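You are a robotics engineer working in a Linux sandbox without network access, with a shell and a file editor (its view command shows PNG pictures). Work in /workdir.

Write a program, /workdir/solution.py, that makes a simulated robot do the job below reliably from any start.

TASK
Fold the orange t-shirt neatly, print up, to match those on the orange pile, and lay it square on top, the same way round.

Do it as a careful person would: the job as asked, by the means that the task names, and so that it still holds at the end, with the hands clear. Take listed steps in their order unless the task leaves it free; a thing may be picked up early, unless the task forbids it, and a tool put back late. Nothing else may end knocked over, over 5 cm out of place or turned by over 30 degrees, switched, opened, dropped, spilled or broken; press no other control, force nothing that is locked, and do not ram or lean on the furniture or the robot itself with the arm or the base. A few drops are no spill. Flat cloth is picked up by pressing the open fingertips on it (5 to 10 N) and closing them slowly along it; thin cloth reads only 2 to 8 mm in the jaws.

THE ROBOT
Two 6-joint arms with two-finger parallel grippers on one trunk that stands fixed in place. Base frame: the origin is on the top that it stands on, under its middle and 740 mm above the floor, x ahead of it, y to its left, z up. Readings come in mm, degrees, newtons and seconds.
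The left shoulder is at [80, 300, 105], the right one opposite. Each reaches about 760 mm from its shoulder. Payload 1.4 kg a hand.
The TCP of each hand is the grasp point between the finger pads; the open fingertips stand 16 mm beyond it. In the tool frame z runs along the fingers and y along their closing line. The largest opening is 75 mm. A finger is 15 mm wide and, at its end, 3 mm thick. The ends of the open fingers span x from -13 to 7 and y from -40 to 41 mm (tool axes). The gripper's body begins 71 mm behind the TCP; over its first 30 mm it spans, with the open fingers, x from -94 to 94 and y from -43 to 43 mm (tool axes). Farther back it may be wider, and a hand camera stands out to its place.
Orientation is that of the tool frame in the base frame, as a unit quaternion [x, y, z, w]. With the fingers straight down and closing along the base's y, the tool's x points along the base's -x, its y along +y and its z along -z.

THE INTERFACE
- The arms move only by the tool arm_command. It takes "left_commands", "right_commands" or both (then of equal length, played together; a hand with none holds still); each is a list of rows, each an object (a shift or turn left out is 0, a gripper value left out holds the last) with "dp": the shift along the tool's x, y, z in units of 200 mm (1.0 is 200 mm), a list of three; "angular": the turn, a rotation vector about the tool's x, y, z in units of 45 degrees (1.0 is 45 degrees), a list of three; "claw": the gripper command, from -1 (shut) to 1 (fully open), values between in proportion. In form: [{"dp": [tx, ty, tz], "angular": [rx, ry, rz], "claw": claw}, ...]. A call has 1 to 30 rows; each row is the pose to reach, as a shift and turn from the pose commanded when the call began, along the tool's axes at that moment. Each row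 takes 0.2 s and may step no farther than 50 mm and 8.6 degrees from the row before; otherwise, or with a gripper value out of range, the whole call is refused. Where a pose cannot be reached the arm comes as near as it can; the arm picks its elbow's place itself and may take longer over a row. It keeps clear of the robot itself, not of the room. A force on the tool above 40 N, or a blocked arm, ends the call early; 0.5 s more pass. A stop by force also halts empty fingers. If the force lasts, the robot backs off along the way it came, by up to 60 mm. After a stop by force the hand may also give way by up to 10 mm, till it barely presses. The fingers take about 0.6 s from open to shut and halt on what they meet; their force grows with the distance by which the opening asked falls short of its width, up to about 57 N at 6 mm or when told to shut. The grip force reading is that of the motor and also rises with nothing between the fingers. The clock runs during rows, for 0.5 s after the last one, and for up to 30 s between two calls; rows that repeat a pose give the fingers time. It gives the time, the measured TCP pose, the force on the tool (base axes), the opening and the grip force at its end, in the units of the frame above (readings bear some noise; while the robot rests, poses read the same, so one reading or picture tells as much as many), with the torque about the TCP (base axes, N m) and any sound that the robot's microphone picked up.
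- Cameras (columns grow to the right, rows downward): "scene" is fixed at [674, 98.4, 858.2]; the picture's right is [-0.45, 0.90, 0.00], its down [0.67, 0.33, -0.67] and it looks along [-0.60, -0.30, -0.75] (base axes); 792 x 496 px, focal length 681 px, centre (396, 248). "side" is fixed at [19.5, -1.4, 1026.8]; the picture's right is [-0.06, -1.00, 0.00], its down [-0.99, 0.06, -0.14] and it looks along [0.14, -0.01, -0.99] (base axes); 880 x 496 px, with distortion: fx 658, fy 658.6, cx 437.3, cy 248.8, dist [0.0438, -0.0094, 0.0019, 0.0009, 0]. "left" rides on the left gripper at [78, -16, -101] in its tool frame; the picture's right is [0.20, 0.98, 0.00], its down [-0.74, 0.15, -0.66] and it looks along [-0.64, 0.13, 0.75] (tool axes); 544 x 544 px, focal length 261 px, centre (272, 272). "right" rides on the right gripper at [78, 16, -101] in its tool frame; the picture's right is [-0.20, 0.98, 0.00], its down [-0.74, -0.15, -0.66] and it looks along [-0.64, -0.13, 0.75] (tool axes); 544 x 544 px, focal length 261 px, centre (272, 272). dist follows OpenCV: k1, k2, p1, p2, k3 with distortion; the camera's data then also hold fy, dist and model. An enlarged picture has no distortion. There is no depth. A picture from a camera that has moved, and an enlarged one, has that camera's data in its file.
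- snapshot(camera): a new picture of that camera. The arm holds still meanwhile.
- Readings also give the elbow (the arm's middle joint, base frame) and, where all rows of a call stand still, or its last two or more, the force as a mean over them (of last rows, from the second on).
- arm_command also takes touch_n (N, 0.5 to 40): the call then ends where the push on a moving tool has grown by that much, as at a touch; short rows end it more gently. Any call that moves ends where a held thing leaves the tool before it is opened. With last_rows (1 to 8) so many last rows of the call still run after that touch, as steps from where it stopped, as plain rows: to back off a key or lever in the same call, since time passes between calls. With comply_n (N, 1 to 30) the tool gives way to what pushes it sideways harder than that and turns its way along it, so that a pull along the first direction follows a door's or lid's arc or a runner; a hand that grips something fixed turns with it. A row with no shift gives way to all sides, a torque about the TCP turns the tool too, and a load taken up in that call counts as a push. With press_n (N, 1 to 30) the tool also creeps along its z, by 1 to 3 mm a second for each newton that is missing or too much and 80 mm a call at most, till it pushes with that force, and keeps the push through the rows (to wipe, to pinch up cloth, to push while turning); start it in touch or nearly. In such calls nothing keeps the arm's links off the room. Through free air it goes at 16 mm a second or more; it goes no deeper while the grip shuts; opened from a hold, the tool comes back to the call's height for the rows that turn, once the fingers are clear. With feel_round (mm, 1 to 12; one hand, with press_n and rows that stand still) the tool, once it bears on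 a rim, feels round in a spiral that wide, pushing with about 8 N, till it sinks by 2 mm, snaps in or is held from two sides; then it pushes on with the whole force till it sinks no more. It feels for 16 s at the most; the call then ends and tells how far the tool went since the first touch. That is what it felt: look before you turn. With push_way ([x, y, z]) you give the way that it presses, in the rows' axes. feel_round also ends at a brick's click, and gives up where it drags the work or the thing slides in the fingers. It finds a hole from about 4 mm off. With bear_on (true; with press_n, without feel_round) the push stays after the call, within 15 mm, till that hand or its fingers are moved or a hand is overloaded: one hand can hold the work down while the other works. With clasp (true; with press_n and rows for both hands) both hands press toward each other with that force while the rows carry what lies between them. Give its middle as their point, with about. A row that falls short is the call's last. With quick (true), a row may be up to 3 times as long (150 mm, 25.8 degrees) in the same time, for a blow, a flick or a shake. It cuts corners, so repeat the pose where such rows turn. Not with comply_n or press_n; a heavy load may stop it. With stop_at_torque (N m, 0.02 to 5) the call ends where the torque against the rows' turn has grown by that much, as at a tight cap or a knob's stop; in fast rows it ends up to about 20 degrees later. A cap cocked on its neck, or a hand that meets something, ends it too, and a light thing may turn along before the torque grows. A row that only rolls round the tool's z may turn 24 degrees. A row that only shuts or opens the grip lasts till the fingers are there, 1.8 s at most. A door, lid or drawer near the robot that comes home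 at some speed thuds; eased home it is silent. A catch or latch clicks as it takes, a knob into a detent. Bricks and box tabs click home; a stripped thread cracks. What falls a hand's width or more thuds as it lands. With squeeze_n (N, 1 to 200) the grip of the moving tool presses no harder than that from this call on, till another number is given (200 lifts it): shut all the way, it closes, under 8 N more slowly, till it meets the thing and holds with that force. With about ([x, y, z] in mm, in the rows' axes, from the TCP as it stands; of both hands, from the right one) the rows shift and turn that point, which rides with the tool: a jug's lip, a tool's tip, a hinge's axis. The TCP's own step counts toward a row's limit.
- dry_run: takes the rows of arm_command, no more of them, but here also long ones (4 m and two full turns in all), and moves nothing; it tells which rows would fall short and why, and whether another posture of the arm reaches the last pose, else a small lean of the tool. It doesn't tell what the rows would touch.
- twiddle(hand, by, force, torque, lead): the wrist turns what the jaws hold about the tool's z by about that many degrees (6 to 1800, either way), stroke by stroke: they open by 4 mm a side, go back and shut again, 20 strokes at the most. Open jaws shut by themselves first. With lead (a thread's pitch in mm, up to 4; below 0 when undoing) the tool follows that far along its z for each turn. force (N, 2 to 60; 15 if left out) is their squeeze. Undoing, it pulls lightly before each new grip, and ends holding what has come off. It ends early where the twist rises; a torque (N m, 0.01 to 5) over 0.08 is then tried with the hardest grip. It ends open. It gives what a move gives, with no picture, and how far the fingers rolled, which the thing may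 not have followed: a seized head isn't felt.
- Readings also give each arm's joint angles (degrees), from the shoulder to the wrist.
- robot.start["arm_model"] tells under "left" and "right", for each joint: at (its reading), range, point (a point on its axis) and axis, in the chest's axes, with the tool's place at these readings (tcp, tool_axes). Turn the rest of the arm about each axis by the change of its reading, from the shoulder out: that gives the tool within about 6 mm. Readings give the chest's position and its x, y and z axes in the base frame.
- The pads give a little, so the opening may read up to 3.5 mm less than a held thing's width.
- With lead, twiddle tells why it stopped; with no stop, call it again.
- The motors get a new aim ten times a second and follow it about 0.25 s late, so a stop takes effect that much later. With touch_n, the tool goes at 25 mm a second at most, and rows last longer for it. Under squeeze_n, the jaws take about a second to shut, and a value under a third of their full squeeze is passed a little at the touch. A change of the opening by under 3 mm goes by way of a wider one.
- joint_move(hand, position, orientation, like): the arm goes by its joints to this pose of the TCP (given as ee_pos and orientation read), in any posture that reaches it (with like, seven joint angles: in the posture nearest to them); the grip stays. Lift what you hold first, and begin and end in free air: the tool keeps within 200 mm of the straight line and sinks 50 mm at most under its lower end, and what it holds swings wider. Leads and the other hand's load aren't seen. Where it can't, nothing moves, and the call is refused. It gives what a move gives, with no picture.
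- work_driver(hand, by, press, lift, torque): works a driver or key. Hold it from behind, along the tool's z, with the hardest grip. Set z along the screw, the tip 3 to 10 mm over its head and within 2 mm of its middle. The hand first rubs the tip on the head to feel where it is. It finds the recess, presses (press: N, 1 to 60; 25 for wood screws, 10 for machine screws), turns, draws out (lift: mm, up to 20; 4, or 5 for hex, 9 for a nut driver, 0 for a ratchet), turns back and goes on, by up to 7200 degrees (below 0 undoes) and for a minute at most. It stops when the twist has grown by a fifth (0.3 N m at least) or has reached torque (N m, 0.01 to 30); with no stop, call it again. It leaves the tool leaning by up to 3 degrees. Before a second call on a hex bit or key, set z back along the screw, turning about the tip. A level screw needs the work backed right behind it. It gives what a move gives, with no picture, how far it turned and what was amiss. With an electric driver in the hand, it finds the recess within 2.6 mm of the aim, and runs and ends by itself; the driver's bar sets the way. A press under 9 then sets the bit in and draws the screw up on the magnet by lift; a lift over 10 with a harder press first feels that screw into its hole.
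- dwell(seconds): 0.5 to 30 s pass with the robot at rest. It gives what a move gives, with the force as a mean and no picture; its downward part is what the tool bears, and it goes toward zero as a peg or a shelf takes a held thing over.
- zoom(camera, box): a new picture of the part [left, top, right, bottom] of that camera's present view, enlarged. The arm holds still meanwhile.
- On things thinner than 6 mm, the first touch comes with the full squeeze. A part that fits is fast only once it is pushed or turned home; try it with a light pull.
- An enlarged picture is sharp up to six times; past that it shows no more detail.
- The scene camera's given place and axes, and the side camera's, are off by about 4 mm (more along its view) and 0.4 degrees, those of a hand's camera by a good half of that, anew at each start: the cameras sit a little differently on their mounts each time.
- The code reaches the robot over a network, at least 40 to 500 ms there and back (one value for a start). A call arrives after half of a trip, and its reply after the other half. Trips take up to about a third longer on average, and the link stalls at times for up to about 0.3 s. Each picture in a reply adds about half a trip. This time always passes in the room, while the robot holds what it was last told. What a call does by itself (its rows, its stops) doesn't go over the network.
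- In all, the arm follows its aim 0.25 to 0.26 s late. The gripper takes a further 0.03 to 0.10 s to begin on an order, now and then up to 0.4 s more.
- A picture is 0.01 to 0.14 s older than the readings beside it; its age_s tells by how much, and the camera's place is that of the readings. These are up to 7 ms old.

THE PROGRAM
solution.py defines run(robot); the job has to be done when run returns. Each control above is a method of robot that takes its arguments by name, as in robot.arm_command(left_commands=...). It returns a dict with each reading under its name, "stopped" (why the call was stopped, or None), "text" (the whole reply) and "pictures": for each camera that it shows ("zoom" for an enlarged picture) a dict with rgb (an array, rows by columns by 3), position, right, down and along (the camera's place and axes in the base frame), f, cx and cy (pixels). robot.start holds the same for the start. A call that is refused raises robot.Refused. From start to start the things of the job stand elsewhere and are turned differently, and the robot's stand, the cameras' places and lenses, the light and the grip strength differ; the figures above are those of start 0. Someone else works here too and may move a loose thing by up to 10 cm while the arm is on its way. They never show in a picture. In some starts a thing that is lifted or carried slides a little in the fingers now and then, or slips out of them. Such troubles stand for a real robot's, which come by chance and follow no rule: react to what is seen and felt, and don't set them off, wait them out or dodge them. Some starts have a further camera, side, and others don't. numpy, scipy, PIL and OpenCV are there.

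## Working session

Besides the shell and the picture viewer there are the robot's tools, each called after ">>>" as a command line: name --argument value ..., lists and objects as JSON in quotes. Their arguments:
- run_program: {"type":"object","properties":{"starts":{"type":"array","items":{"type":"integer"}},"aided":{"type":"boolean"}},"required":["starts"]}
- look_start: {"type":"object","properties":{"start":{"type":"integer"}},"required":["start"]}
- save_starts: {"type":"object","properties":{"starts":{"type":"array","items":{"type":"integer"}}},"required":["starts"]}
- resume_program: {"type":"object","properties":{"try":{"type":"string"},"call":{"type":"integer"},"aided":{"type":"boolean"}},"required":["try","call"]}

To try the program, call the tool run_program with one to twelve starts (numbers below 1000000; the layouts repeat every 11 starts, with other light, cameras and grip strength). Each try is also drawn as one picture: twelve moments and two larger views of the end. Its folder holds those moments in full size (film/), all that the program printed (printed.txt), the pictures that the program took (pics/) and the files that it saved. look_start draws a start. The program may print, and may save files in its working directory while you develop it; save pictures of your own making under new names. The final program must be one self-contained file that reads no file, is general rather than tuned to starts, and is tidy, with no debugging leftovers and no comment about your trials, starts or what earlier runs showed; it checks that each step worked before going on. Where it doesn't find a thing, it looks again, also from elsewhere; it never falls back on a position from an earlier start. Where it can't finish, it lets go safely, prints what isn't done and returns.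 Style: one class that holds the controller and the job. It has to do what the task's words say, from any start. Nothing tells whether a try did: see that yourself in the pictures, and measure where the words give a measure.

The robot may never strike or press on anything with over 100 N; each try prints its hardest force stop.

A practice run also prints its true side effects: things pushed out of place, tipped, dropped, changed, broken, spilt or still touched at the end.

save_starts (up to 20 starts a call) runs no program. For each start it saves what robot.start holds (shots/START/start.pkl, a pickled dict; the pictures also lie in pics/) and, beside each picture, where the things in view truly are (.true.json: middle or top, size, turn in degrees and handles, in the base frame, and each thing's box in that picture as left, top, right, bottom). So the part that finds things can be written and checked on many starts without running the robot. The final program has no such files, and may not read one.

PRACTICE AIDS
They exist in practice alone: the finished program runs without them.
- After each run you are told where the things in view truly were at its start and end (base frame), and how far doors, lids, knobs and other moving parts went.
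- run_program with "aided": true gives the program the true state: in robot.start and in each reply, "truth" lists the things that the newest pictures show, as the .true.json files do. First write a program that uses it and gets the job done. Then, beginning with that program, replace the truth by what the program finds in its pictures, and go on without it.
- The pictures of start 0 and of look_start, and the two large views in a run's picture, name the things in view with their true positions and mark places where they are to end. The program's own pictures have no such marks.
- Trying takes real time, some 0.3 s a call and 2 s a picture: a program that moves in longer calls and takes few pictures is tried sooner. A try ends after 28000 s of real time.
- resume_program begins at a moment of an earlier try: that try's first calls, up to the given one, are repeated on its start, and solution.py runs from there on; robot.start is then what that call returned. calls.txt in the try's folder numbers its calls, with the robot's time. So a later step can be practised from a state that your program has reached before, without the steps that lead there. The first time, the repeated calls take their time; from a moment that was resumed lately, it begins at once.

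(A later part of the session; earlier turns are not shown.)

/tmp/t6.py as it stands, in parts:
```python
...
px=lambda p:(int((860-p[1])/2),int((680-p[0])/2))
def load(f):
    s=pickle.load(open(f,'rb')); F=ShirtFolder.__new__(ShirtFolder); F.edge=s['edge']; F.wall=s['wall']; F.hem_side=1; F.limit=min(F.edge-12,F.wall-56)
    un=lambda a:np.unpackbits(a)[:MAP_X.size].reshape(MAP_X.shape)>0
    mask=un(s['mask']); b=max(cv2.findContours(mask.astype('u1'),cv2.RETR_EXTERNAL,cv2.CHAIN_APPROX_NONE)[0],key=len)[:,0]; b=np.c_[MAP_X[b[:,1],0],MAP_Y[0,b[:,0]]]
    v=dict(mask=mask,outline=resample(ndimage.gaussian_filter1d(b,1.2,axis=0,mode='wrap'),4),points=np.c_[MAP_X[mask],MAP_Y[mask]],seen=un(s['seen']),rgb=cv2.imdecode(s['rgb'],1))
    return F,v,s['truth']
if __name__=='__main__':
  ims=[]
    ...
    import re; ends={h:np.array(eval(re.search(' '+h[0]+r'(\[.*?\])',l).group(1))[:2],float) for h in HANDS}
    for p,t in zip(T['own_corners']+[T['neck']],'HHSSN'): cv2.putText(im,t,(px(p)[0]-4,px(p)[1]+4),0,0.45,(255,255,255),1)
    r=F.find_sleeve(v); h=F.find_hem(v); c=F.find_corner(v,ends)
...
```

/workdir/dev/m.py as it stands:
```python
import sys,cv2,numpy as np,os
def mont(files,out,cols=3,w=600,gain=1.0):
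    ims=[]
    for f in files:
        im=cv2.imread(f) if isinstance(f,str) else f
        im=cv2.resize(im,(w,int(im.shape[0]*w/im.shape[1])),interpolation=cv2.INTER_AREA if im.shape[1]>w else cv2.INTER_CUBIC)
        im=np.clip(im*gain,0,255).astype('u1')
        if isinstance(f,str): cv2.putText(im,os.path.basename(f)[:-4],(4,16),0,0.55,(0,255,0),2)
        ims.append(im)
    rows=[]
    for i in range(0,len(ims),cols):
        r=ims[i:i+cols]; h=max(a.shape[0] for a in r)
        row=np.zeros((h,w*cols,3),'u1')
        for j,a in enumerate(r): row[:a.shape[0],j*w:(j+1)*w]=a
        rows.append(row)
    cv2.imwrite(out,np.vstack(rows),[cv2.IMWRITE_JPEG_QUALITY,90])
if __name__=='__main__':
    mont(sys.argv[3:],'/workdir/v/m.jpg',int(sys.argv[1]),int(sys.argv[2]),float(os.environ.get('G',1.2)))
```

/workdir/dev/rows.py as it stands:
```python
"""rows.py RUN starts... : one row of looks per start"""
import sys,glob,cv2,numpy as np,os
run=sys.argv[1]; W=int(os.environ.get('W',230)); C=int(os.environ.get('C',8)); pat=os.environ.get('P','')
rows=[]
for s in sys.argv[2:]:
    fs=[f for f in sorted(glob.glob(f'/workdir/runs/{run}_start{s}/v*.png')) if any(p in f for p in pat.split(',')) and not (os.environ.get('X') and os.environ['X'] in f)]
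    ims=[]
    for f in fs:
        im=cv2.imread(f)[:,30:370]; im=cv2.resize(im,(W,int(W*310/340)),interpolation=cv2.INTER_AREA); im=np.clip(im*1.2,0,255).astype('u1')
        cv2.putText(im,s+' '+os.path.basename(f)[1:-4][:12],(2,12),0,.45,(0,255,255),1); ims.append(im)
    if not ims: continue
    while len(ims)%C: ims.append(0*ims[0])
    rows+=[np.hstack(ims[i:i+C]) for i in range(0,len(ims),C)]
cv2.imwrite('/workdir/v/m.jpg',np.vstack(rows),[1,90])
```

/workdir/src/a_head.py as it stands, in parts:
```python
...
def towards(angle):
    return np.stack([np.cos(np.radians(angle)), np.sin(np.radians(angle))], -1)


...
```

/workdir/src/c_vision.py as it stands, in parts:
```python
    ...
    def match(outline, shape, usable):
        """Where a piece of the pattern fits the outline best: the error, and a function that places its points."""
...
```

View /workdir/v/m.jpg

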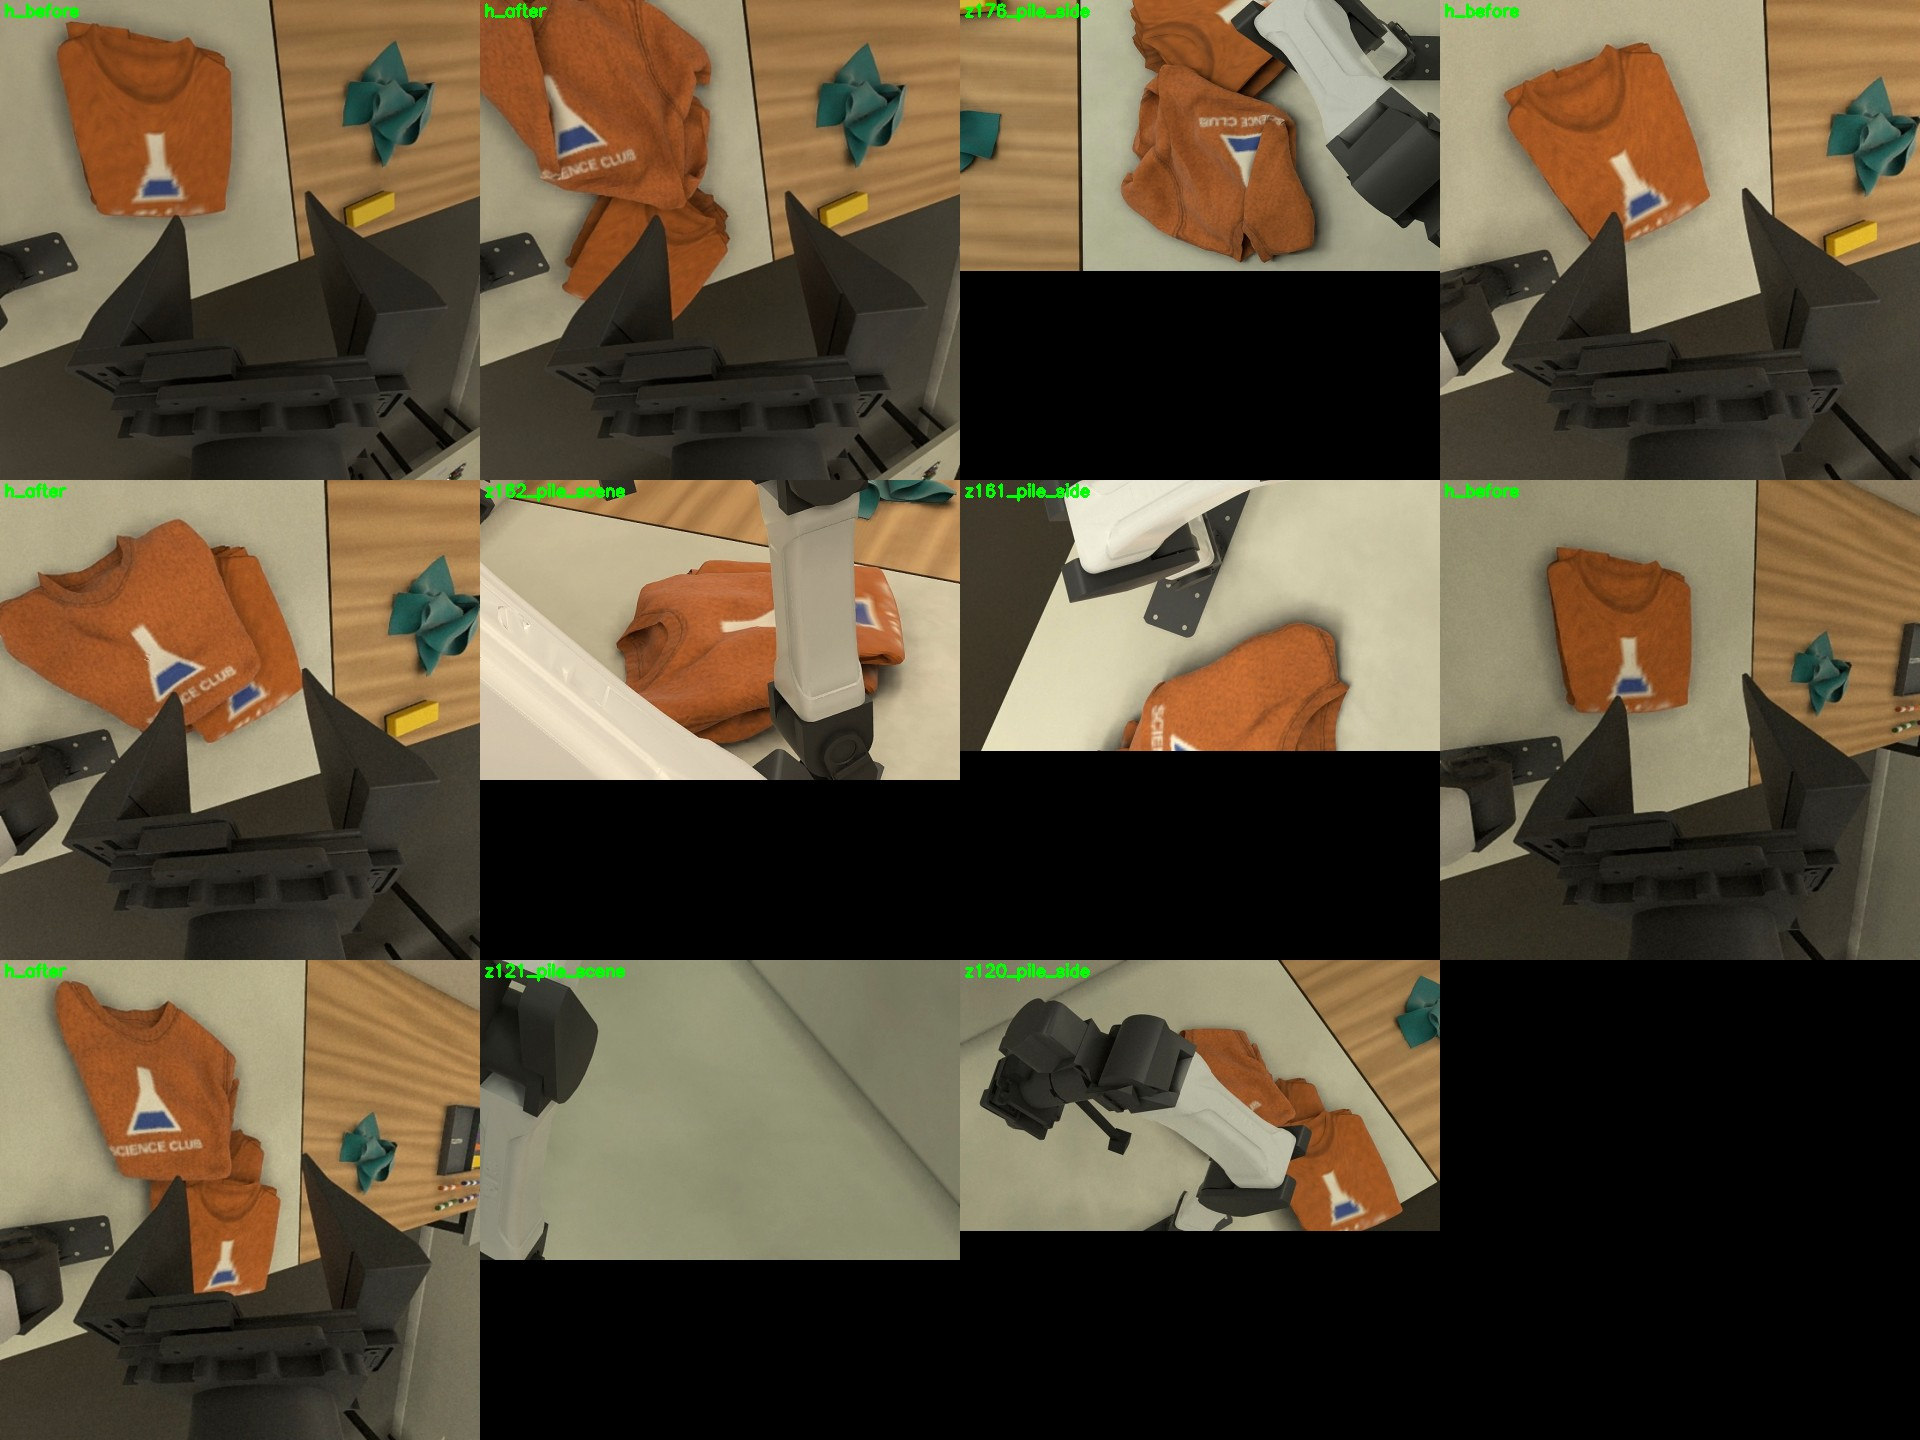

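```bash
cd /workdir; for s in 11 14 15 16 17 18 19 20 21 22; do echo "== $s along=$((s%2))"; python3 - $s <<'E'
import sys,re
L=open(f'/workdir/runs/013_start{sys.argv[1]}/log.txt').read().split('\n'); on=False
for i,l in enumerate(L):
    if 'look make_strip' in l: on=True; print(l.strip(), '|', L[i+1].strip())
    elif 'look take_ends' in l or 'look fold_sides' in l: on=False
    elif 'look open_out' in l:
        on=False; j=[k for k in L[i:i+14] if 'turn_sideways' in k]
        if j: print(l.strip(),'|',L[i+1].strip()); on=True
    elif on and 'pinch/pinch' in l: print('      ',re.sub(r't=\S+','',l)[:200], L[i+1].strip()[6:100])
    elif on and ('span' in l or 'TROUBLE' in l): print('      ',l.strip()[:100])
E
done
```

```text
== 11 along=1
look make_strip area 30192 print 0 | fit -90 [18.8, 109.3, -73.6] 248.1 81.8 62.9
       #11 pinch/pinch 15  r[229, 8, 52] F[0, -1, -3] w8.5  True ('right', [226, 2], 11, [0, 0])
look make_strip area 143008 print 0 | fit -90 [270.4, 227.3, -91.8] 19.5 12.1 34.6
       #61 pinch/pinch 15  l[442, 150, 52] F[0, 1, -2] w3.0  True ('left', [436, 152], 49, [0, 0])
look open_out area 130644 print 0 | fit 189 [539.0, 66.7, 188.3] 20.9 11.0 46.6
       #151 pinch/pinch 16  l[434, -61, 69] F[-5, 6, -1] w3.8  True ('left', [427, -56], 8, [29, 4])
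       span 372.6
look make_strip area 102256 print 111 | fit -90 [288.0, 256.5, -96.4] 96.8 41.3 20.0
       #165 pinch/pinch 15  l[403, 248, 55] F[0, 0, -2] w4.0 r[357, -113, 52] F[0, 0, -2] w3.2  True ('left', [395, 250], -96, [0, 0]) ('right', [349, -120], -6, [0, 0])
       span 423.5
look make_strip area 115916 print 0 | fit -90 [273.5, 210.3, -84.8] 46.1 17.3 6.1
       #179 pinch/pinch 15  l[393, 172, 54] F[1, 0, -2] w3.2 r[420, -190, 51] F[0, 0, -2] w2.5  True ('left', [384, 174], -84, [0, 0]) ('right', [413, -194], 5, [0, 0])
       #186 pinch/pinch 15  l[393, 166, 51] F[1, 0, -2] w3.5 r[420, -187, 52] F[0, 0, -2] w2.8  True ('left', [384, 170], -84, [0, 0]) ('right', [413, -190], 5, [0, 0])
       span 446.3
look make_strip area 113512 print 467 | fit -90 [267.2, 239.1, -95.1] 3.2 13.5 16.8
       #201 pinch/pinch 15  l[376, 185, 56] F[0, 1, -2] w3.5 r[334, -225, 56] F[0, 0, -2] w2.5  True ('left', [370, 187], -95, [0, 0]) ('right', [328, -228], -5, [0, 0])
       #208 pinch/pinch 15  l[375, 181, 55] F[0, 0, -3] w4.5 r[332, -220, 56] F[0, 0, -3] w3.2  True ('left', [369, 183], -95, [0, 0]) ('right', [329, -224], -5, [0, 0])
       TROUBLE flat: out of time
== 14 along=0
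look make_strip area 30080 print 0 | fit -90 [-4.0, 15.7, -48.8] 206.2 126.4 50.0
       #11 pinch/pinch 15  r[285, -93, 54] F[0, 0, -3] w2.9  True ('right', [280, -99], 4, [0, 0])
look make_strip area 48292 print 43 | fit -90 [150.5, 229.8, -99.5] 52.6 84.5 109.2
       #42 pinch/pinch 14  l[217, 211, 58] F[1, 1, -2] w4.0  True ('left', [213, 214], -105, [0, 0])
look open_out area 143816 print 1200 | fit 189 [532.5, 59.3, 189.0] 39.0 8.8 43.7
       #116 pinch/pinch 16  l[502, -53, 73] F[-5, 6, -1] w3.2  True ('left', [496, -51], -8, [34, -5])
       span 434.8
look make_strip area 120368 print 0 | fit -90 [256.4, 272.4, -88.2] 33.9 33.3 12.6
       #130 pinch/pinch 15  l[371, 227, 56] F[0, 0, -2] w3.0 r[377, -135, 51] F[0, 0, -2] w4.8  True ('left', [364, 229], -88, [0, 0]) ('right', [372, -138], 91, [0, 0])
       span 420.9
look make_strip area 131264 print 828 | fit -90 [319.1, 232.3, -95.7] 10.5 10.0 12.1
       #144 pinch/pinch 15  l[427, 174, 51] F[0, 1, -3] w3.0 r[383, -215, 52] F[0, 0, -1] w4.2  True ('left', [421, 175], -95, [0, 0]) ('right', [377, -217], 84, [0, 0])
       span 452.2
== 15 along=1
look make_strip area 30848 print 0 | fit -90 [51.5, 55.8, -29.7] 258.2 60.2 76.7
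       #11 pinch/pinch 15  l[306, 11, 52] F[0, 1, -2] w3.1  True ('left', [304, 15], 2, [0, 0])
look open_out area 137432 print 1154 | fit 189 [518.7, 96.8, 194.5] 53.2 6.4 58.2
       #73 pinch/pinch 16  l[486, -23, 64] F[-4, 6, -3] w3.4  True ('left', [480, -23], 14, [33, 8])
       span 433.8
look make_strip area 127212 print 0 | fit -90 [259.1, 306.6, -86.5] 7.3 22.5 15.8
       #87 pinch/pinch 15  l[376, 265, 56] F[0, 0, -2] w3.4 r[391, -124, 50] F[0, 0, -2] w3.1  True ('left', [368, 267], -86, [0, 0]) ('right', [389, -128], 3, [0, 0])
       span 453.7
look make_strip area 132672 print 791 | fit -90 [265.7, 237.2, -82.7] 8.6 16.8 22.5
       #101 pinch/pinch 15  r[427, -191, 52] F[0, 0, -3] w2.2  True ('right', [422, -193], -70, [0, 0])
== 16 along=0
look make_strip area 30808 print 0 | fit -90 [61.8, -34.1, -45.4] 240.3 91.3 82.2
       #11 pinch/pinch 15  r[325, -64, 51] F[0, 0, -2] w3.1  True ('right', [322, -65], 30, [0, 0])
look make_strip area 100152 print 0 | fit -90 [251.8, 185.1, -85.4] 125.3 15.1 80.2
       #82 pinch/pinch 15  l[410, 138, 17] F[0, 0, 2] w9.4 r[418, -135, 17] F[0, -1, 4] w9.0 ['stopped in row 8 (left hand): the held thing left the tool; the commanded pose is now the measured one'] E a move ended early (stopped in row 8 (left hand): the held thing left the tool; the commande
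       TROUBLE a move ended early (stopped in row 8 (left hand): the held thing left the tool; the commande
look make_strip area 99136 print 0 | fit -90 [250.2, 184.4, -84.6] 128.7 14.9 80.4
       #91 pinch/pinch 15  l[402, 140, 52] F[0, 0, -1] w3.8 r[421, -132, 52] F[0, 0, -3] w4.3  True ('left', [401, 141], 40, [0, 0]) ('right', [420, -133], -52, [0, 0])
       span 334.2
look open_out area 129392 print 0 | fit 189 [510.7, 46.5, 185.4] 54.2 11.5 48.8
       #104 pinch/pinch 16  l[460, -69, 74] F[-5, 7, -1] w3.1  True ('left', [453, -66], 5, [34, 3])
       span 418.6
look make_strip area 105204 print 278 | fit -90 [252.2, 284.4, -90.7] 66.8 44.5 15.8
       #119 pinch/pinch 15  l[361, 235, 57] F[0, 0, -3] w3.6 r[352, -79, 53] F[0, -1, -3] w5.1  True ('left', [358, 235], -90, [0, 0]) ('right', [351, -78], 89, [0, 0])
       span 373.2
look make_strip area 118032 print 0 | fit -90 [255.1, 194.9, -86.1] 12.5 42.7 5.7
       #133 pinch/pinch 15  l[369, 154, 52] F[-1, 0, -1] w3.1 r[397, -242, 55] F[0, 0, -2] w2.9  True ('left', [364, 156], -86, [0, 0]) ('right', [388, -245], 93, [0, 0])
       span 478.9
look make_strip area 135044 print 687 | fit -90 [292.5, 264.5, -91.5] -3.3 8.3 11.5
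       #148 pinch/pinch 15  l[406, 216, 54] F[0, 0, -2] w3.1 r[389, -187, 54] F[0, 0, -2] w3.1  True ('left', [398, 217], -91, [0, 0]) ('right', [383, -187], 88, [0, 0])
       span 462.3
== 17 along=1
look make_strip area 29616 print 0 | fit -90 [60.9, 4.0, -53.4] 242.8 90.6 80.4
       #11 pinch/pinch 15  r[318, -67, 51] F[0, 0, -3] w3.7  True ('right', [314, -71], 18, [0, 0])
look open_out area 139524 print 0 | fit 189 [511.9, 79.5, 187.6] 50.9 14.7 40.4
       #87 pinch/pinch 16  l[476, -35, 68] F[-5, 6, -3] w3.1  True ('left', [468, -33], 1, [29, 0])
       span 443.9
look make_strip area 133900 print 1217 | fit -90 [307.7, 286.2, -95.5] 10.7 25.2 15.8
       #102 pinch/pinch 15  l[413, 225, 52] F[0, 0, -3] w2.8 r[372, -164, 52] F[0, 0, -2] w3.7  True ('left', [409, 226], -95, [0, 0]) ('right', [367, -167], -5, [0, 0])
       span 449.5
look make_strip area 132488 print 0 | fit -90 [298.3, 235.3, -93.1] -7.1 4.2 10.1
       #116 pinch/pinch 15  l[406, 179, 51] F[0, 1, -2] w2.8 r[379, -241, 52] F[0, 1, -2] w3.1  True ('left', [402, 181], -93, [0, 0]) ('right', [374, -243], -3, [0, 0])
       span 477.2
look make_strip area 132356 print 863 | fit -90 [316.7, 274.8, -97.4] -7.2 6.7 13.5
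       #130 pinch/pinch 15  l[422, 210, 51] F[0, 0, -2] w3.4 r[364, -201, 53] F[0, 0, -2] w2.8  True ('left', [416, 213], -97, [0, 0]) ('right', [357, -206], -7, [0, 0])
       span 469.1
== 18 along=0
look make_strip area 31276 print 0 | fit -90 [73.2, -21.9, -70.4] 239.6 88.2 78.9
       #11 pinch/pinch 15  r[297, -164, 56] F[0, 0, -1] w2.8  True ('right', [290, -169], 6, [0, 0])
look open_out area 143384 print 1417 | fit 189 [504.5, 63.1, 189.1] 57.7 13.5 21.6
       #58 pinch/pinch 16  l[478, -53, 70] F[-5, 6, -1] w3.4  True ('left', [470, -49], 3, [34, 1])
       span 453.1
look make_strip area 127364 print 0 | fit -90 [249.6, 273.5, -92.5] 2.4 18.6 17.3
       #73 pinch/pinch 15  l[360, 220, 54] F[0, 0, -2] w3.9 r[341, -175, 54] F[1, 0, -2] w3.1  True ('left', [354, 222], -92, [0, 0]) ('right', [332, -178], 87, [0, 0])
       span 482.0
look make_strip area 131848 print 647 | fit -90 [304.5, 249.2, -95.4] -2.9 8.0 8.6
       #88 pinch/pinch 15  l[411, 192, 50] F[1, 0, -2] w3.4 r[371, -205, 54] F[0, 0, -3] w3.1  True ('left', [406, 193], -95, [0, 0]) ('right', [364, -208], 84, [0, 0])
       span 482.3
== 19 along=1
look make_strip area 30972 print 0 | fit -90 [6.3, 62.1, -76.2] 224.6 104.6 63.4
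       #11 pinch/pinch 15  r[213, -122, 58] F[0, -1, -2] w2.8  True ('right', [208, -128], -11, [0, 0])
look open_out area 138928 print 1260 | fit 189 [506.5, 68.7, 190.4] 57.2 11.2 41.2
       #59 pinch/pinch 16  l[469, -49, 61] F[-4, 4, -2] w1.8  True ('left', [463, -47], 10, [34, 6])
       span 437.3
look make_strip area 113388 print 0 | fit -90 [288.8, 225.0, -93.8] 67.4 26.4 22.7
       #74 pinch/pinch 15  l[400, 176, 53] F[0, 0, -2] w3.2 r[372, -167, 53] F[0, 0, -2] w3.0  True ('left', [393, 177], -93, [0, 0]) ('right', [366, -171], -3, [0, 0])
       span 442.5
look make_strip area 111452 print 259 | fit -90 [208.4, 207.3, -74.9] 22.9 17.7 67.4
       #89 pinch/pinch 15  l[327, 193, 57] F[0, 0, -2] w4.3 r[422, -189, 55] F[-2, 0, -3] w2.4  True ('left', [322, 194], -74, [0, 0]) ('right', [422, -190], 15, [0, 0])
       #96 pinch/pinch 15  l[331, 187, 55] F[0, 1, -2] w5.8 r[425, -181, 52] F[0, -1, -2] w4.0  True ('left', [323, 190], -74, [0, 0]) ('right', [421, -186], 15, [0, 0])
       span 430.4
== 20 along=0
look make_strip area 30220 print 0 | fit -90 [208.7, -12.4, -117.3] 300.4 51.9 32.4
       #11 pinch/pinch 15  r[335, -125, 53] F[-1, 0, -2] w2.8  True ('right', [329, -126], 34, [0, 0])
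look open_out area 122832 print 1073 | fit 189 [498.7, 91.5, 191.3] 56.5 14.8 64.7
       #84 pinch/pinch 16  l[473, -27, 71] F[-7, 7, -2] w3.1  True ('left', [466, -24], 11, [29, 5])
       span 453.7
look make_strip area 124536 print 0 | fit -90 [265.3, 296.1, -92.9] 16.2 35.5 10.5
       #99 pinch/pinch 15  l[378, 245, 17] F[0, 0, 3] w8.1 r[353, -134, 17] F[0, 1, 1] w12.4 ['stopped in row 8 (right hand): the held thing left the tool; the commanded pose is now the measured one'] E a move ended early (stopped in row 8 (right hand): the held thing left the tool; the command
       TROUBLE a move ended early (stopped in row 8 (right hand): the held thing left the tool; the command
look make_strip area 122228 print 0 | fit -90 [286.7, 300.8, -97.0] 13.5 27.0 14.1
       #108 pinch/pinch 16  l[507, 154, 50] F[0, 1, -2] w3.1  True ('left', [499, 155], 1, [24, 0])
== 21 along=1
look make_strip area 30996 print 0 | fit -90 [110.9, -5.7, -100.8] 246.5 89.5 46.4
       #11 pinch/pinch 15  r[282, -193, 56] F[0, 0, -2] w3.2  True ('right', [274, -197], 5, [0, 0])
look make_strip area 35948 print 43 | fit -90 [115.1, 218.9, -106.2] 84.4 123.9 104.0
       #60 pinch/pinch 14  l[175, 167, 60] F[0, 0, -3] w8.4  True ('left', [173, 171], 36, [0, 0])
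look open_out area 123112 print 0 | fit 189 [476.0, 64.6, 190.6] 79.3 19.0 65.8
       #145 pinch/pinch 16  l[435, -55, 61] F[-4, 4, -1] w2.8  True ('left', [428, -52], 10, [29, 5])
       span 405.8
look make_strip area 107756 print 1084 | fit -90 [349.1, 259.5, -108.8] 72.3 51.3 27.4
       #160 pinch/pinch 15  r[347, -118, 53] F[0, 1, -2] w3.2  True ('right', [341, -121], 109, [0, 0])
== 22 along=0
look make_strip area 30756 print 0 | fit -90 [-5.9, 103.5, -69.0] 227.1 95.9 55.5
       #11 pinch/pinch 15  r[230, 4, 54] F[0, -1, -3] w8.2  True ('right', [226, -1], 6, [0, 0])
look open_out area 130332 print 0 | fit 189 [546.7, 42.8, 187.1] 12.6 15.1 29.9
       #95 pinch/pinch 16  l[436, -81, 69] F[-4, 6, -2] w2.7  True ('left', [428, -77], -4, [29, -2])
       span 385.8
look make_strip area 90744 print 111 | fit -90 [272.1, 245.1, -98.8] 126.3 47.7 35.1
       #110 pinch/pinch 15  l[444, 220, 50] F[0, 0, -2] w3.5  True ('left', [438, 220], 38, [0, 0])
```

```bash
cd /workdir; f=""; for s in 11 12 13 14 15 16 17 18 19 20 21 22; do cp runs/013_start$s/h_before.jpg /tmp/s$s.jpg; f="$f /tmp/s$s.jpg"; done; python3 dev/m.py 6 320 $f
```

```text
(no output)
```

View /workdir/v/m.jpg

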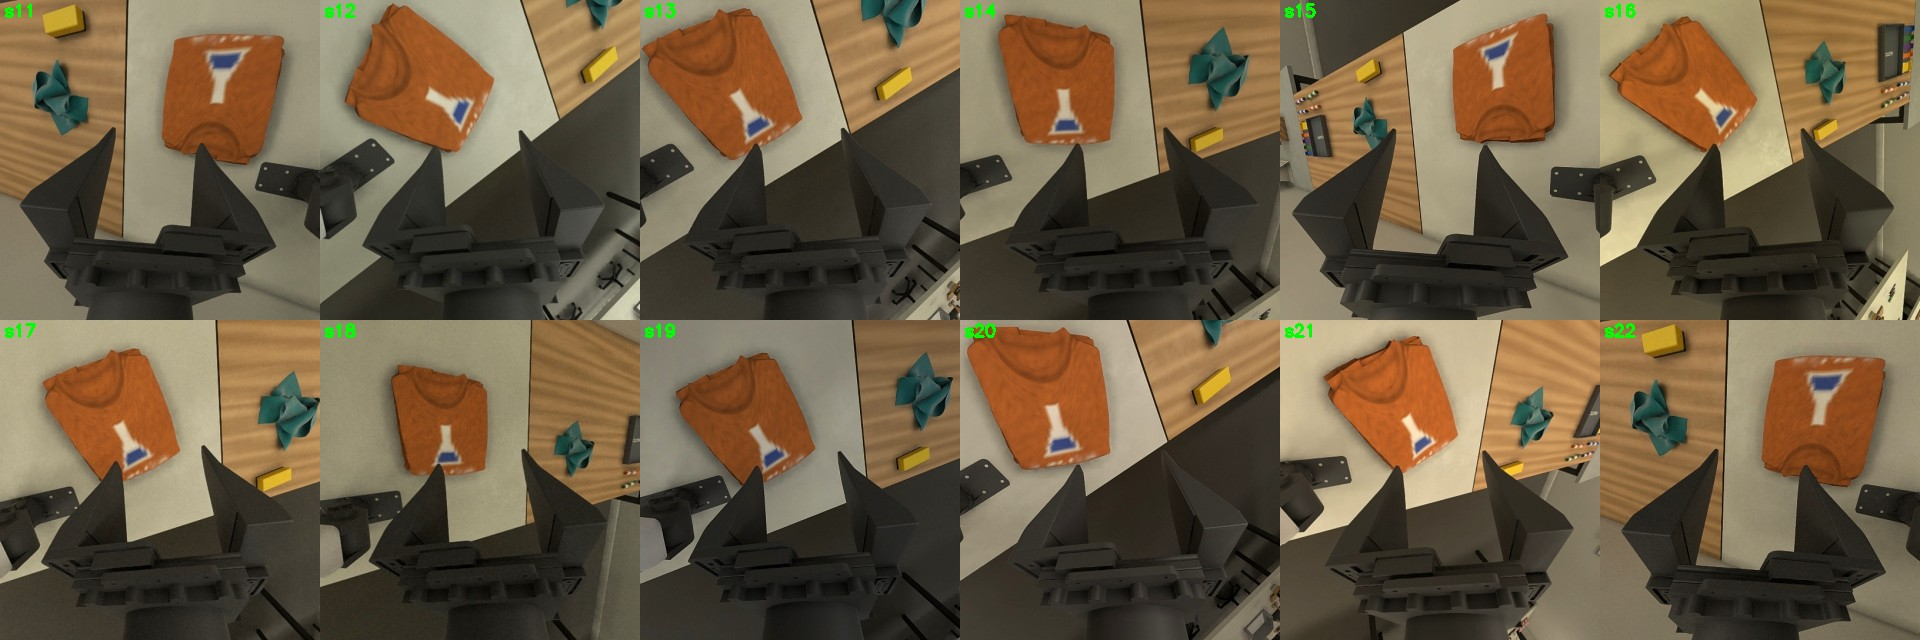

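```bash
cd /workdir; cat > dev/chain.py <<'E'
"""chain.py RUN starts: which own corners the hands held at each lay"""
import sys,re,glob,numpy as np,json
run=sys.argv[1]
for s in sys.argv[2:]:
    L=open(f'/workdir/runs/{run}_start{s}/log.txt').read().split('\n'); pos={}; out=[]; span=0
    for i,l in enumerate(L):
        for h,p in re.findall(r' ([lr])(\[[-\d, ]+\]) F',l): pos[h]=np.array(json.loads(p))
        if l.startswith('   span'): span=float(l.split()[1])
        if l.startswith('   look'):
            who=l.split()[1]; m=re.match(r'   T (\[\[.*\]\]) (\[.*?\])',L[i-1]); n=[k for k in L[:i] if k.startswith('#')][-1].split()[0]
            if who=='open_out' and m:
                P=np.array(json.loads(m.group(1))+[json.loads(m.group(2))]); t=[]
                for h in 'lr':
                    d=np.linalg.norm(P-pos[h]+[0,0,12],axis=1); k=d.argmin(); t.append(['H1','H2','S1','S2','N'][k]+('' if d[k]<45 else '~%d'%d[k]))
                out.append('%s:%s+%s(%d)'%(n[1:],*t,span))
            elif who!='take_ends': out.append('['+who[:6]+']')
    print(s,' '.join(out))
E
python3 dev/chain.py 013 11 12 13 14 15 16 17 18 19 20 21 22; P=open_out C=7 W=272 python3 dev/rows.py 013 11 13 21 14
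```

```text
11 [make_s] 34:S1+S2(457) 48:S1+H2(384) [make_s] 74:N~64+H2~55(497) 88:S2~97+S1(410) 102:H2+S1(381) 116:H2+S2~67(460) 130:S1+S2~72(435) 143:H2+H1(353) [make_s] [make_s] [make_s]
12 [make_s] 24:H1+N(515) 38:H2+N(563) 52:H2+H1(305)
13 [make_s] 24:H1~46+N(513) 37:H1~74+H2~76(332) 50:S1+H2~66(386) 63:S1+S2(416) 77:H1+S2(397) 90:H1+S1~56(441) 104:S2~47+S1~61(383) [make_s] 132:H1+N(475)
14 [make_s] 23:H1+N(451) [make_s] 54:H1+N(429) 67:H1+S2(350) 81:H1+N~65(418) 95:S2+S1~79(344) 108:H1+H2(341) [make_s] [make_s] [fold_s]
15 [make_s] 24:S2~52+S1(463) 38:H2+S1(368) 52:S2+S1(489) 65:H1+H2(352) [make_s] [make_s] 113:N+H2(441) 126:N~48+S2(312)
16 [make_s] 24:H1+N(478) 37:H1+H2(292) 50:S1+H2(353) 65:S1+S2(505) [make_s] [make_s] 96:H2+H1(334) [make_s] [make_s] [make_s] [fold_s]
17 [make_s] 24:H1~66+N(505) 38:H1~95+H2~89(372) 52:S1+H2~49(437) 66:S1+S2(467) 79:H2+H1(355) [make_s] [make_s] [make_s] [fold_s]
18 [make_s] 23:H2+N(460) 37:S2+N(342) 50:H1+H2(335) [make_s] [make_s] [fold_s]
19 [make_s] 24:H2+N(483) 38:S2+N(292) 51:H1+H2(353) [make_s] [make_s] [fold_s]
20 [make_s] 24:H1+N(453) 37:H1+H2(282) 51:S2+H2(522) 64:S2+S1(509) 76:H1+H2(328) [make_s] [make_s] 120:S2+H2(473) 134:S2+S1(556)
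21 [make_s] 23:H1+N(440) 36:H1+S1(375) 50:H1+N(386) [make_s] 84:H1+S1~89(502) 96:H2+S1~103(388) 109:H1+S1~89(511) 123:H2+S1~95(404) 137:H2+H1(354) [make_s]
22 [make_s] 34:S1+H1(446) 47:S1+H2(369) 60:S1+H1(534) 74:S1+S2(522) 87:H2+H1(356) [make_s] 122:S1+H1~53(468)
```

View /workdir/v/m.jpg

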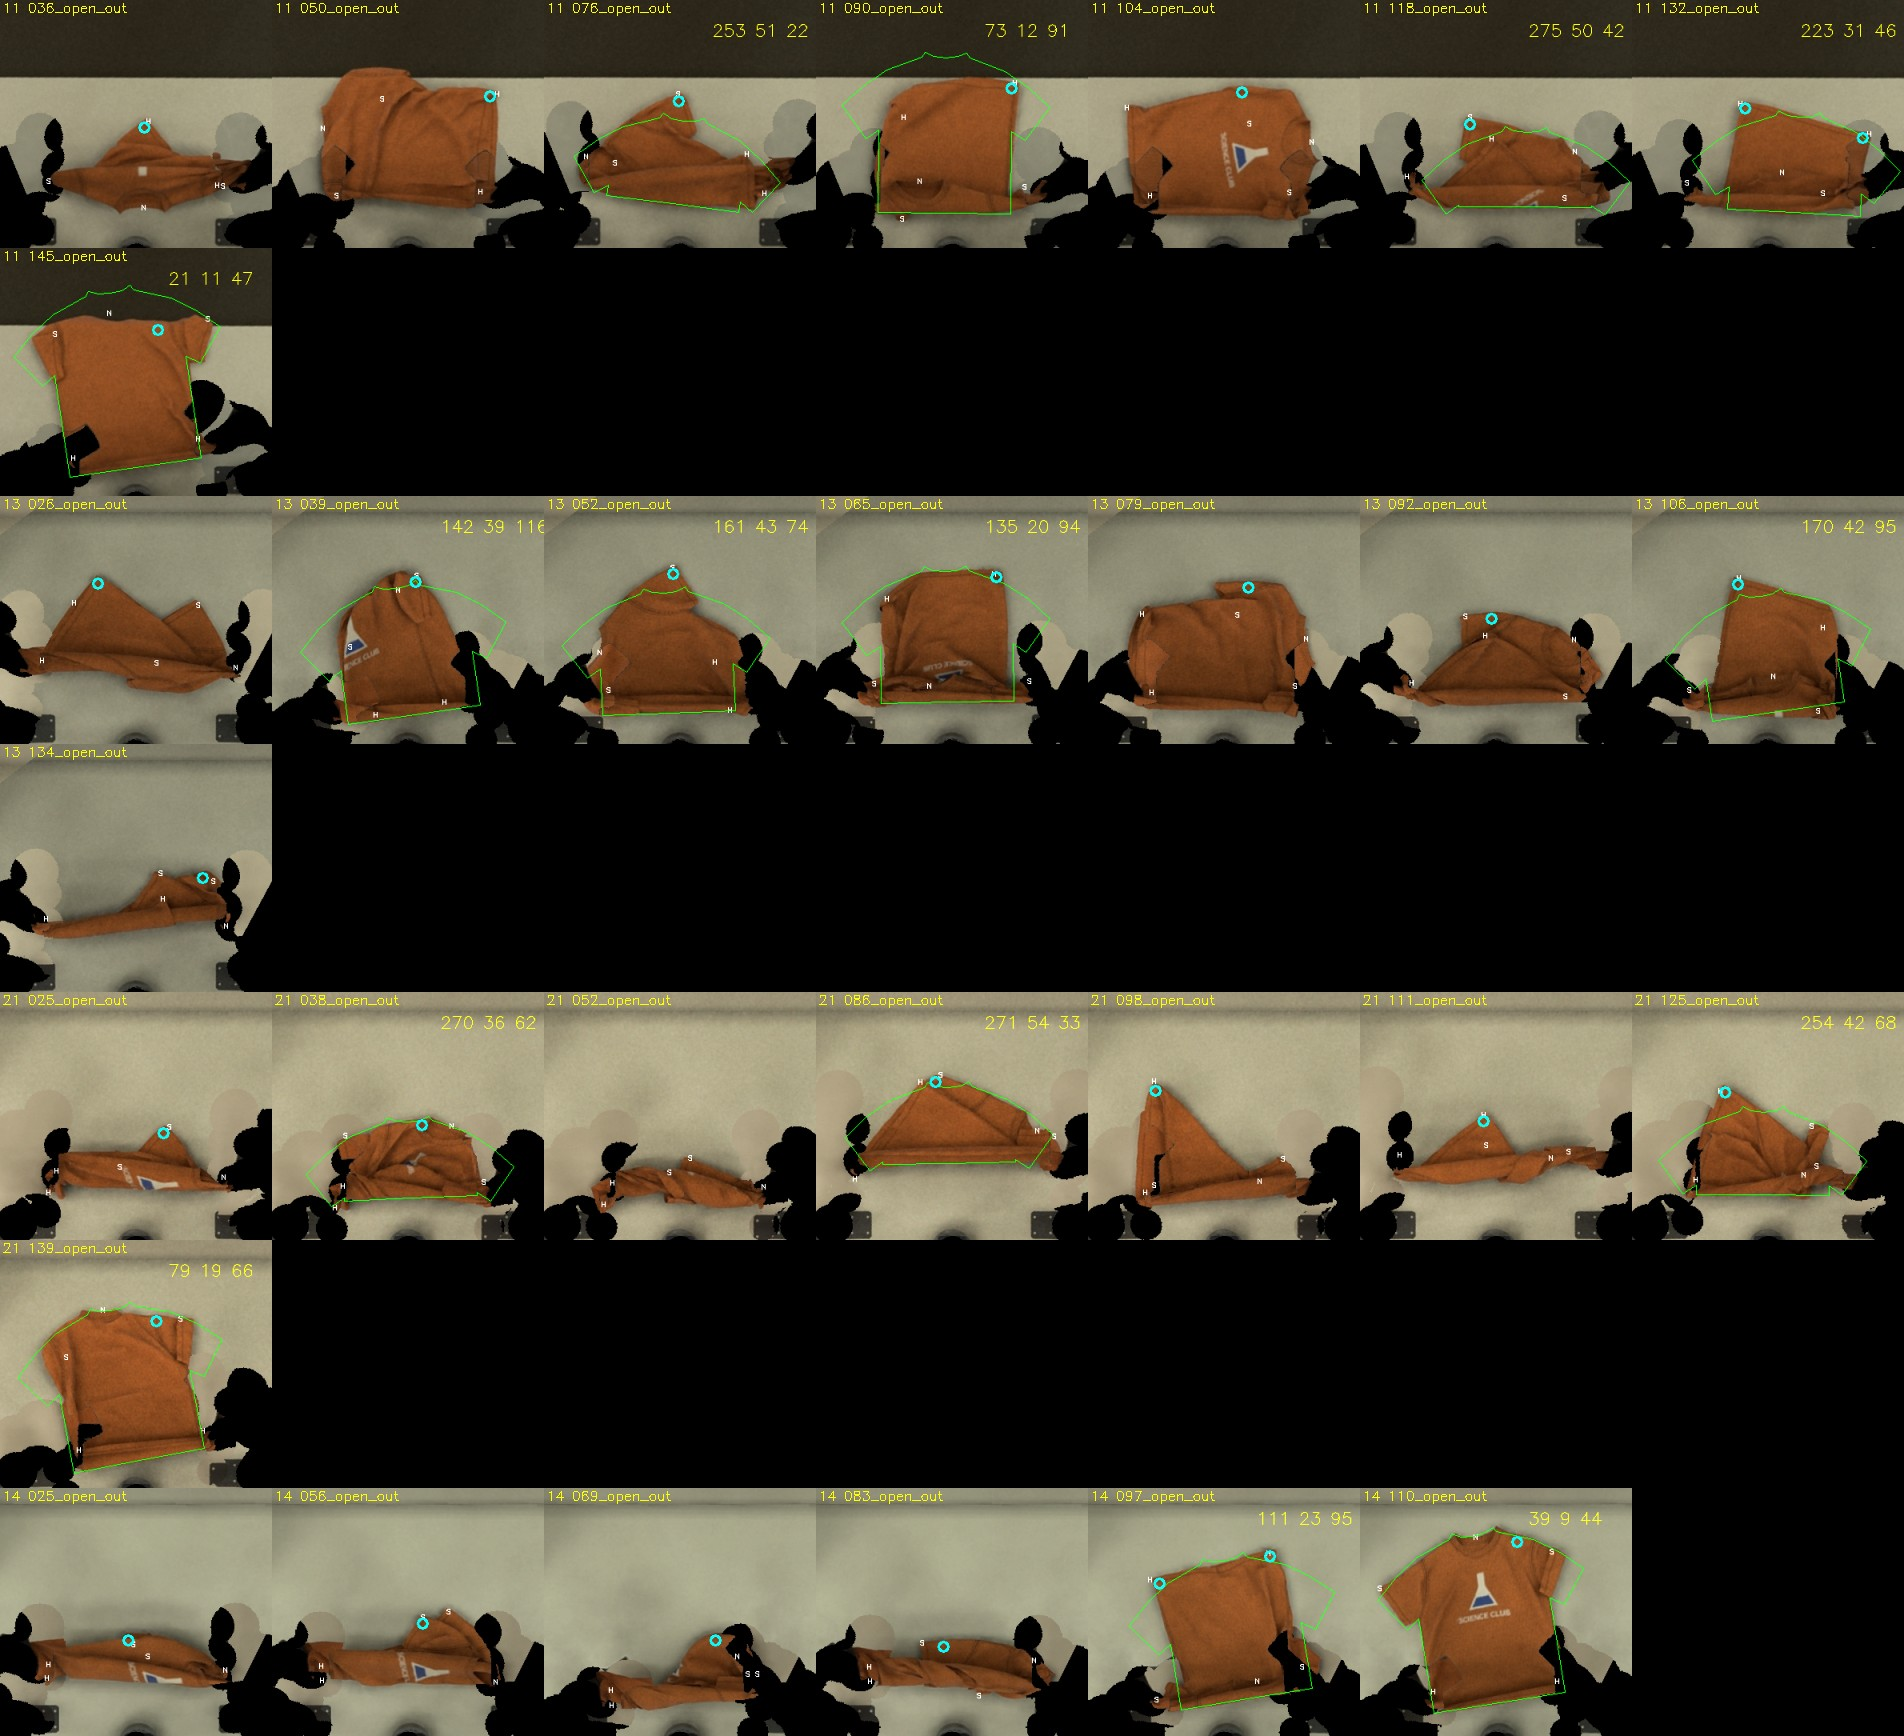

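```bash
cd /workdir; cat > /tmp/t24.py <<'E'
exec(open('/tmp/t6.py').read().split("if __name__")[0])
ims=[]
for s in (14,16,17,18):
    fs=sorted(glob.glob(f'/workdir/runs/013_start{s}/v*.pkl'))[-2:]
    for k,f in enumerate(fs):
        F,v,T=load(f); F.hem_side=-1
        im=np.ascontiguousarray(v['rgb'][...,::-1])
        for p,t in zip(T['own_corners']+[T['neck']],'HHSSN'): cv2.putText(im,t,(px(p)[0]-4,px(p)[1]+4),0,0.35,(255,255,255),1)
        if k:
            for x in (445,445-215,445-236): 
                a,b=[np.array([340,0])+(x-340)*towards(-12)+y*towards(78) for y in (-260,260)]; cv2.line(im,px(a),px(b),(0,255,0),1)
        ims.append(cv2.resize(im[30:270,280:580],None,fx=1.6,fy=1.6,interpolation=cv2.INTER_CUBIC))
cv2.imwrite('/workdir/v/m.jpg',np.vstack([np.hstack(ims[0::2]),np.hstack(ims[1::2])]))
E
python3 /tmp/t24.py; for s in 14 16 17 18; do grep -B8 "look fold_sides" runs/013_start$s/log.txt | grep -E "lay_sideways|span" | cut -c1-200; done; f=""; for s in 14 16 17 18; do d=runs/013_start$s; f="$f $(ls $d/z*_hang.jpg | tail -1)"; done; cp v/m.jpg v/m1.jpg; python3 dev/m.py 2 800 $f
```

```text
   span 452.2
#150 fold_sides/lay_sideways 27 t=308/1933 l[485, 190, 29] F[-8, 0, -1] w2.9 r[389, -237, 26] F[-5, 0, -1] w3.6 
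#151 lay_sideways/release 5 t=310/1939 l[494, 193, 85] F[-6, 1, -1] w44.8 r[397, -239, 67] F[0, 0, -2] w44.6 
   span 462.3
#154 fold_sides/lay_sideways 27 t=367/2002 l[481, 194, 29] F[-8, 0, -1] w3.1 r[393, -240, 28] F[-6, 2, 0] w3.1 
#155 lay_sideways/release 5 t=369/2011 l[494, 200, 79] F[-4, 0, -1] w44.5 r[398, -242, 72] F[0, 1, -2] w44.7 
   span 469.1
#136 fold_sides/lay_sideways 27 t=311/1827 l[481, 194, 28] F[-8, 0, 0] w3.4 r[389, -235, 30] F[-5, 1, 0] w2.8 
#137 lay_sideways/release 5 t=313/1838 l[495, 202, 78] F[-3, 0, -1] w45.3 r[397, -246, 71] F[0, 1, -2] w45.0 
   span 482.3
#95 fold_sides/lay_sideways 27 t=199/1163 l[483, 199, 27] F[-8, 0, -1] w2.8 r[388, -249, 27] F[-5, 1, 0] w2.8 
#96 lay_sideways/release 5 t=201/1176 l[497, 209, 80] F[-5, 0, -2] w45.4 r[396, -253, 70] F[0, 0, -3] w44.8 
```

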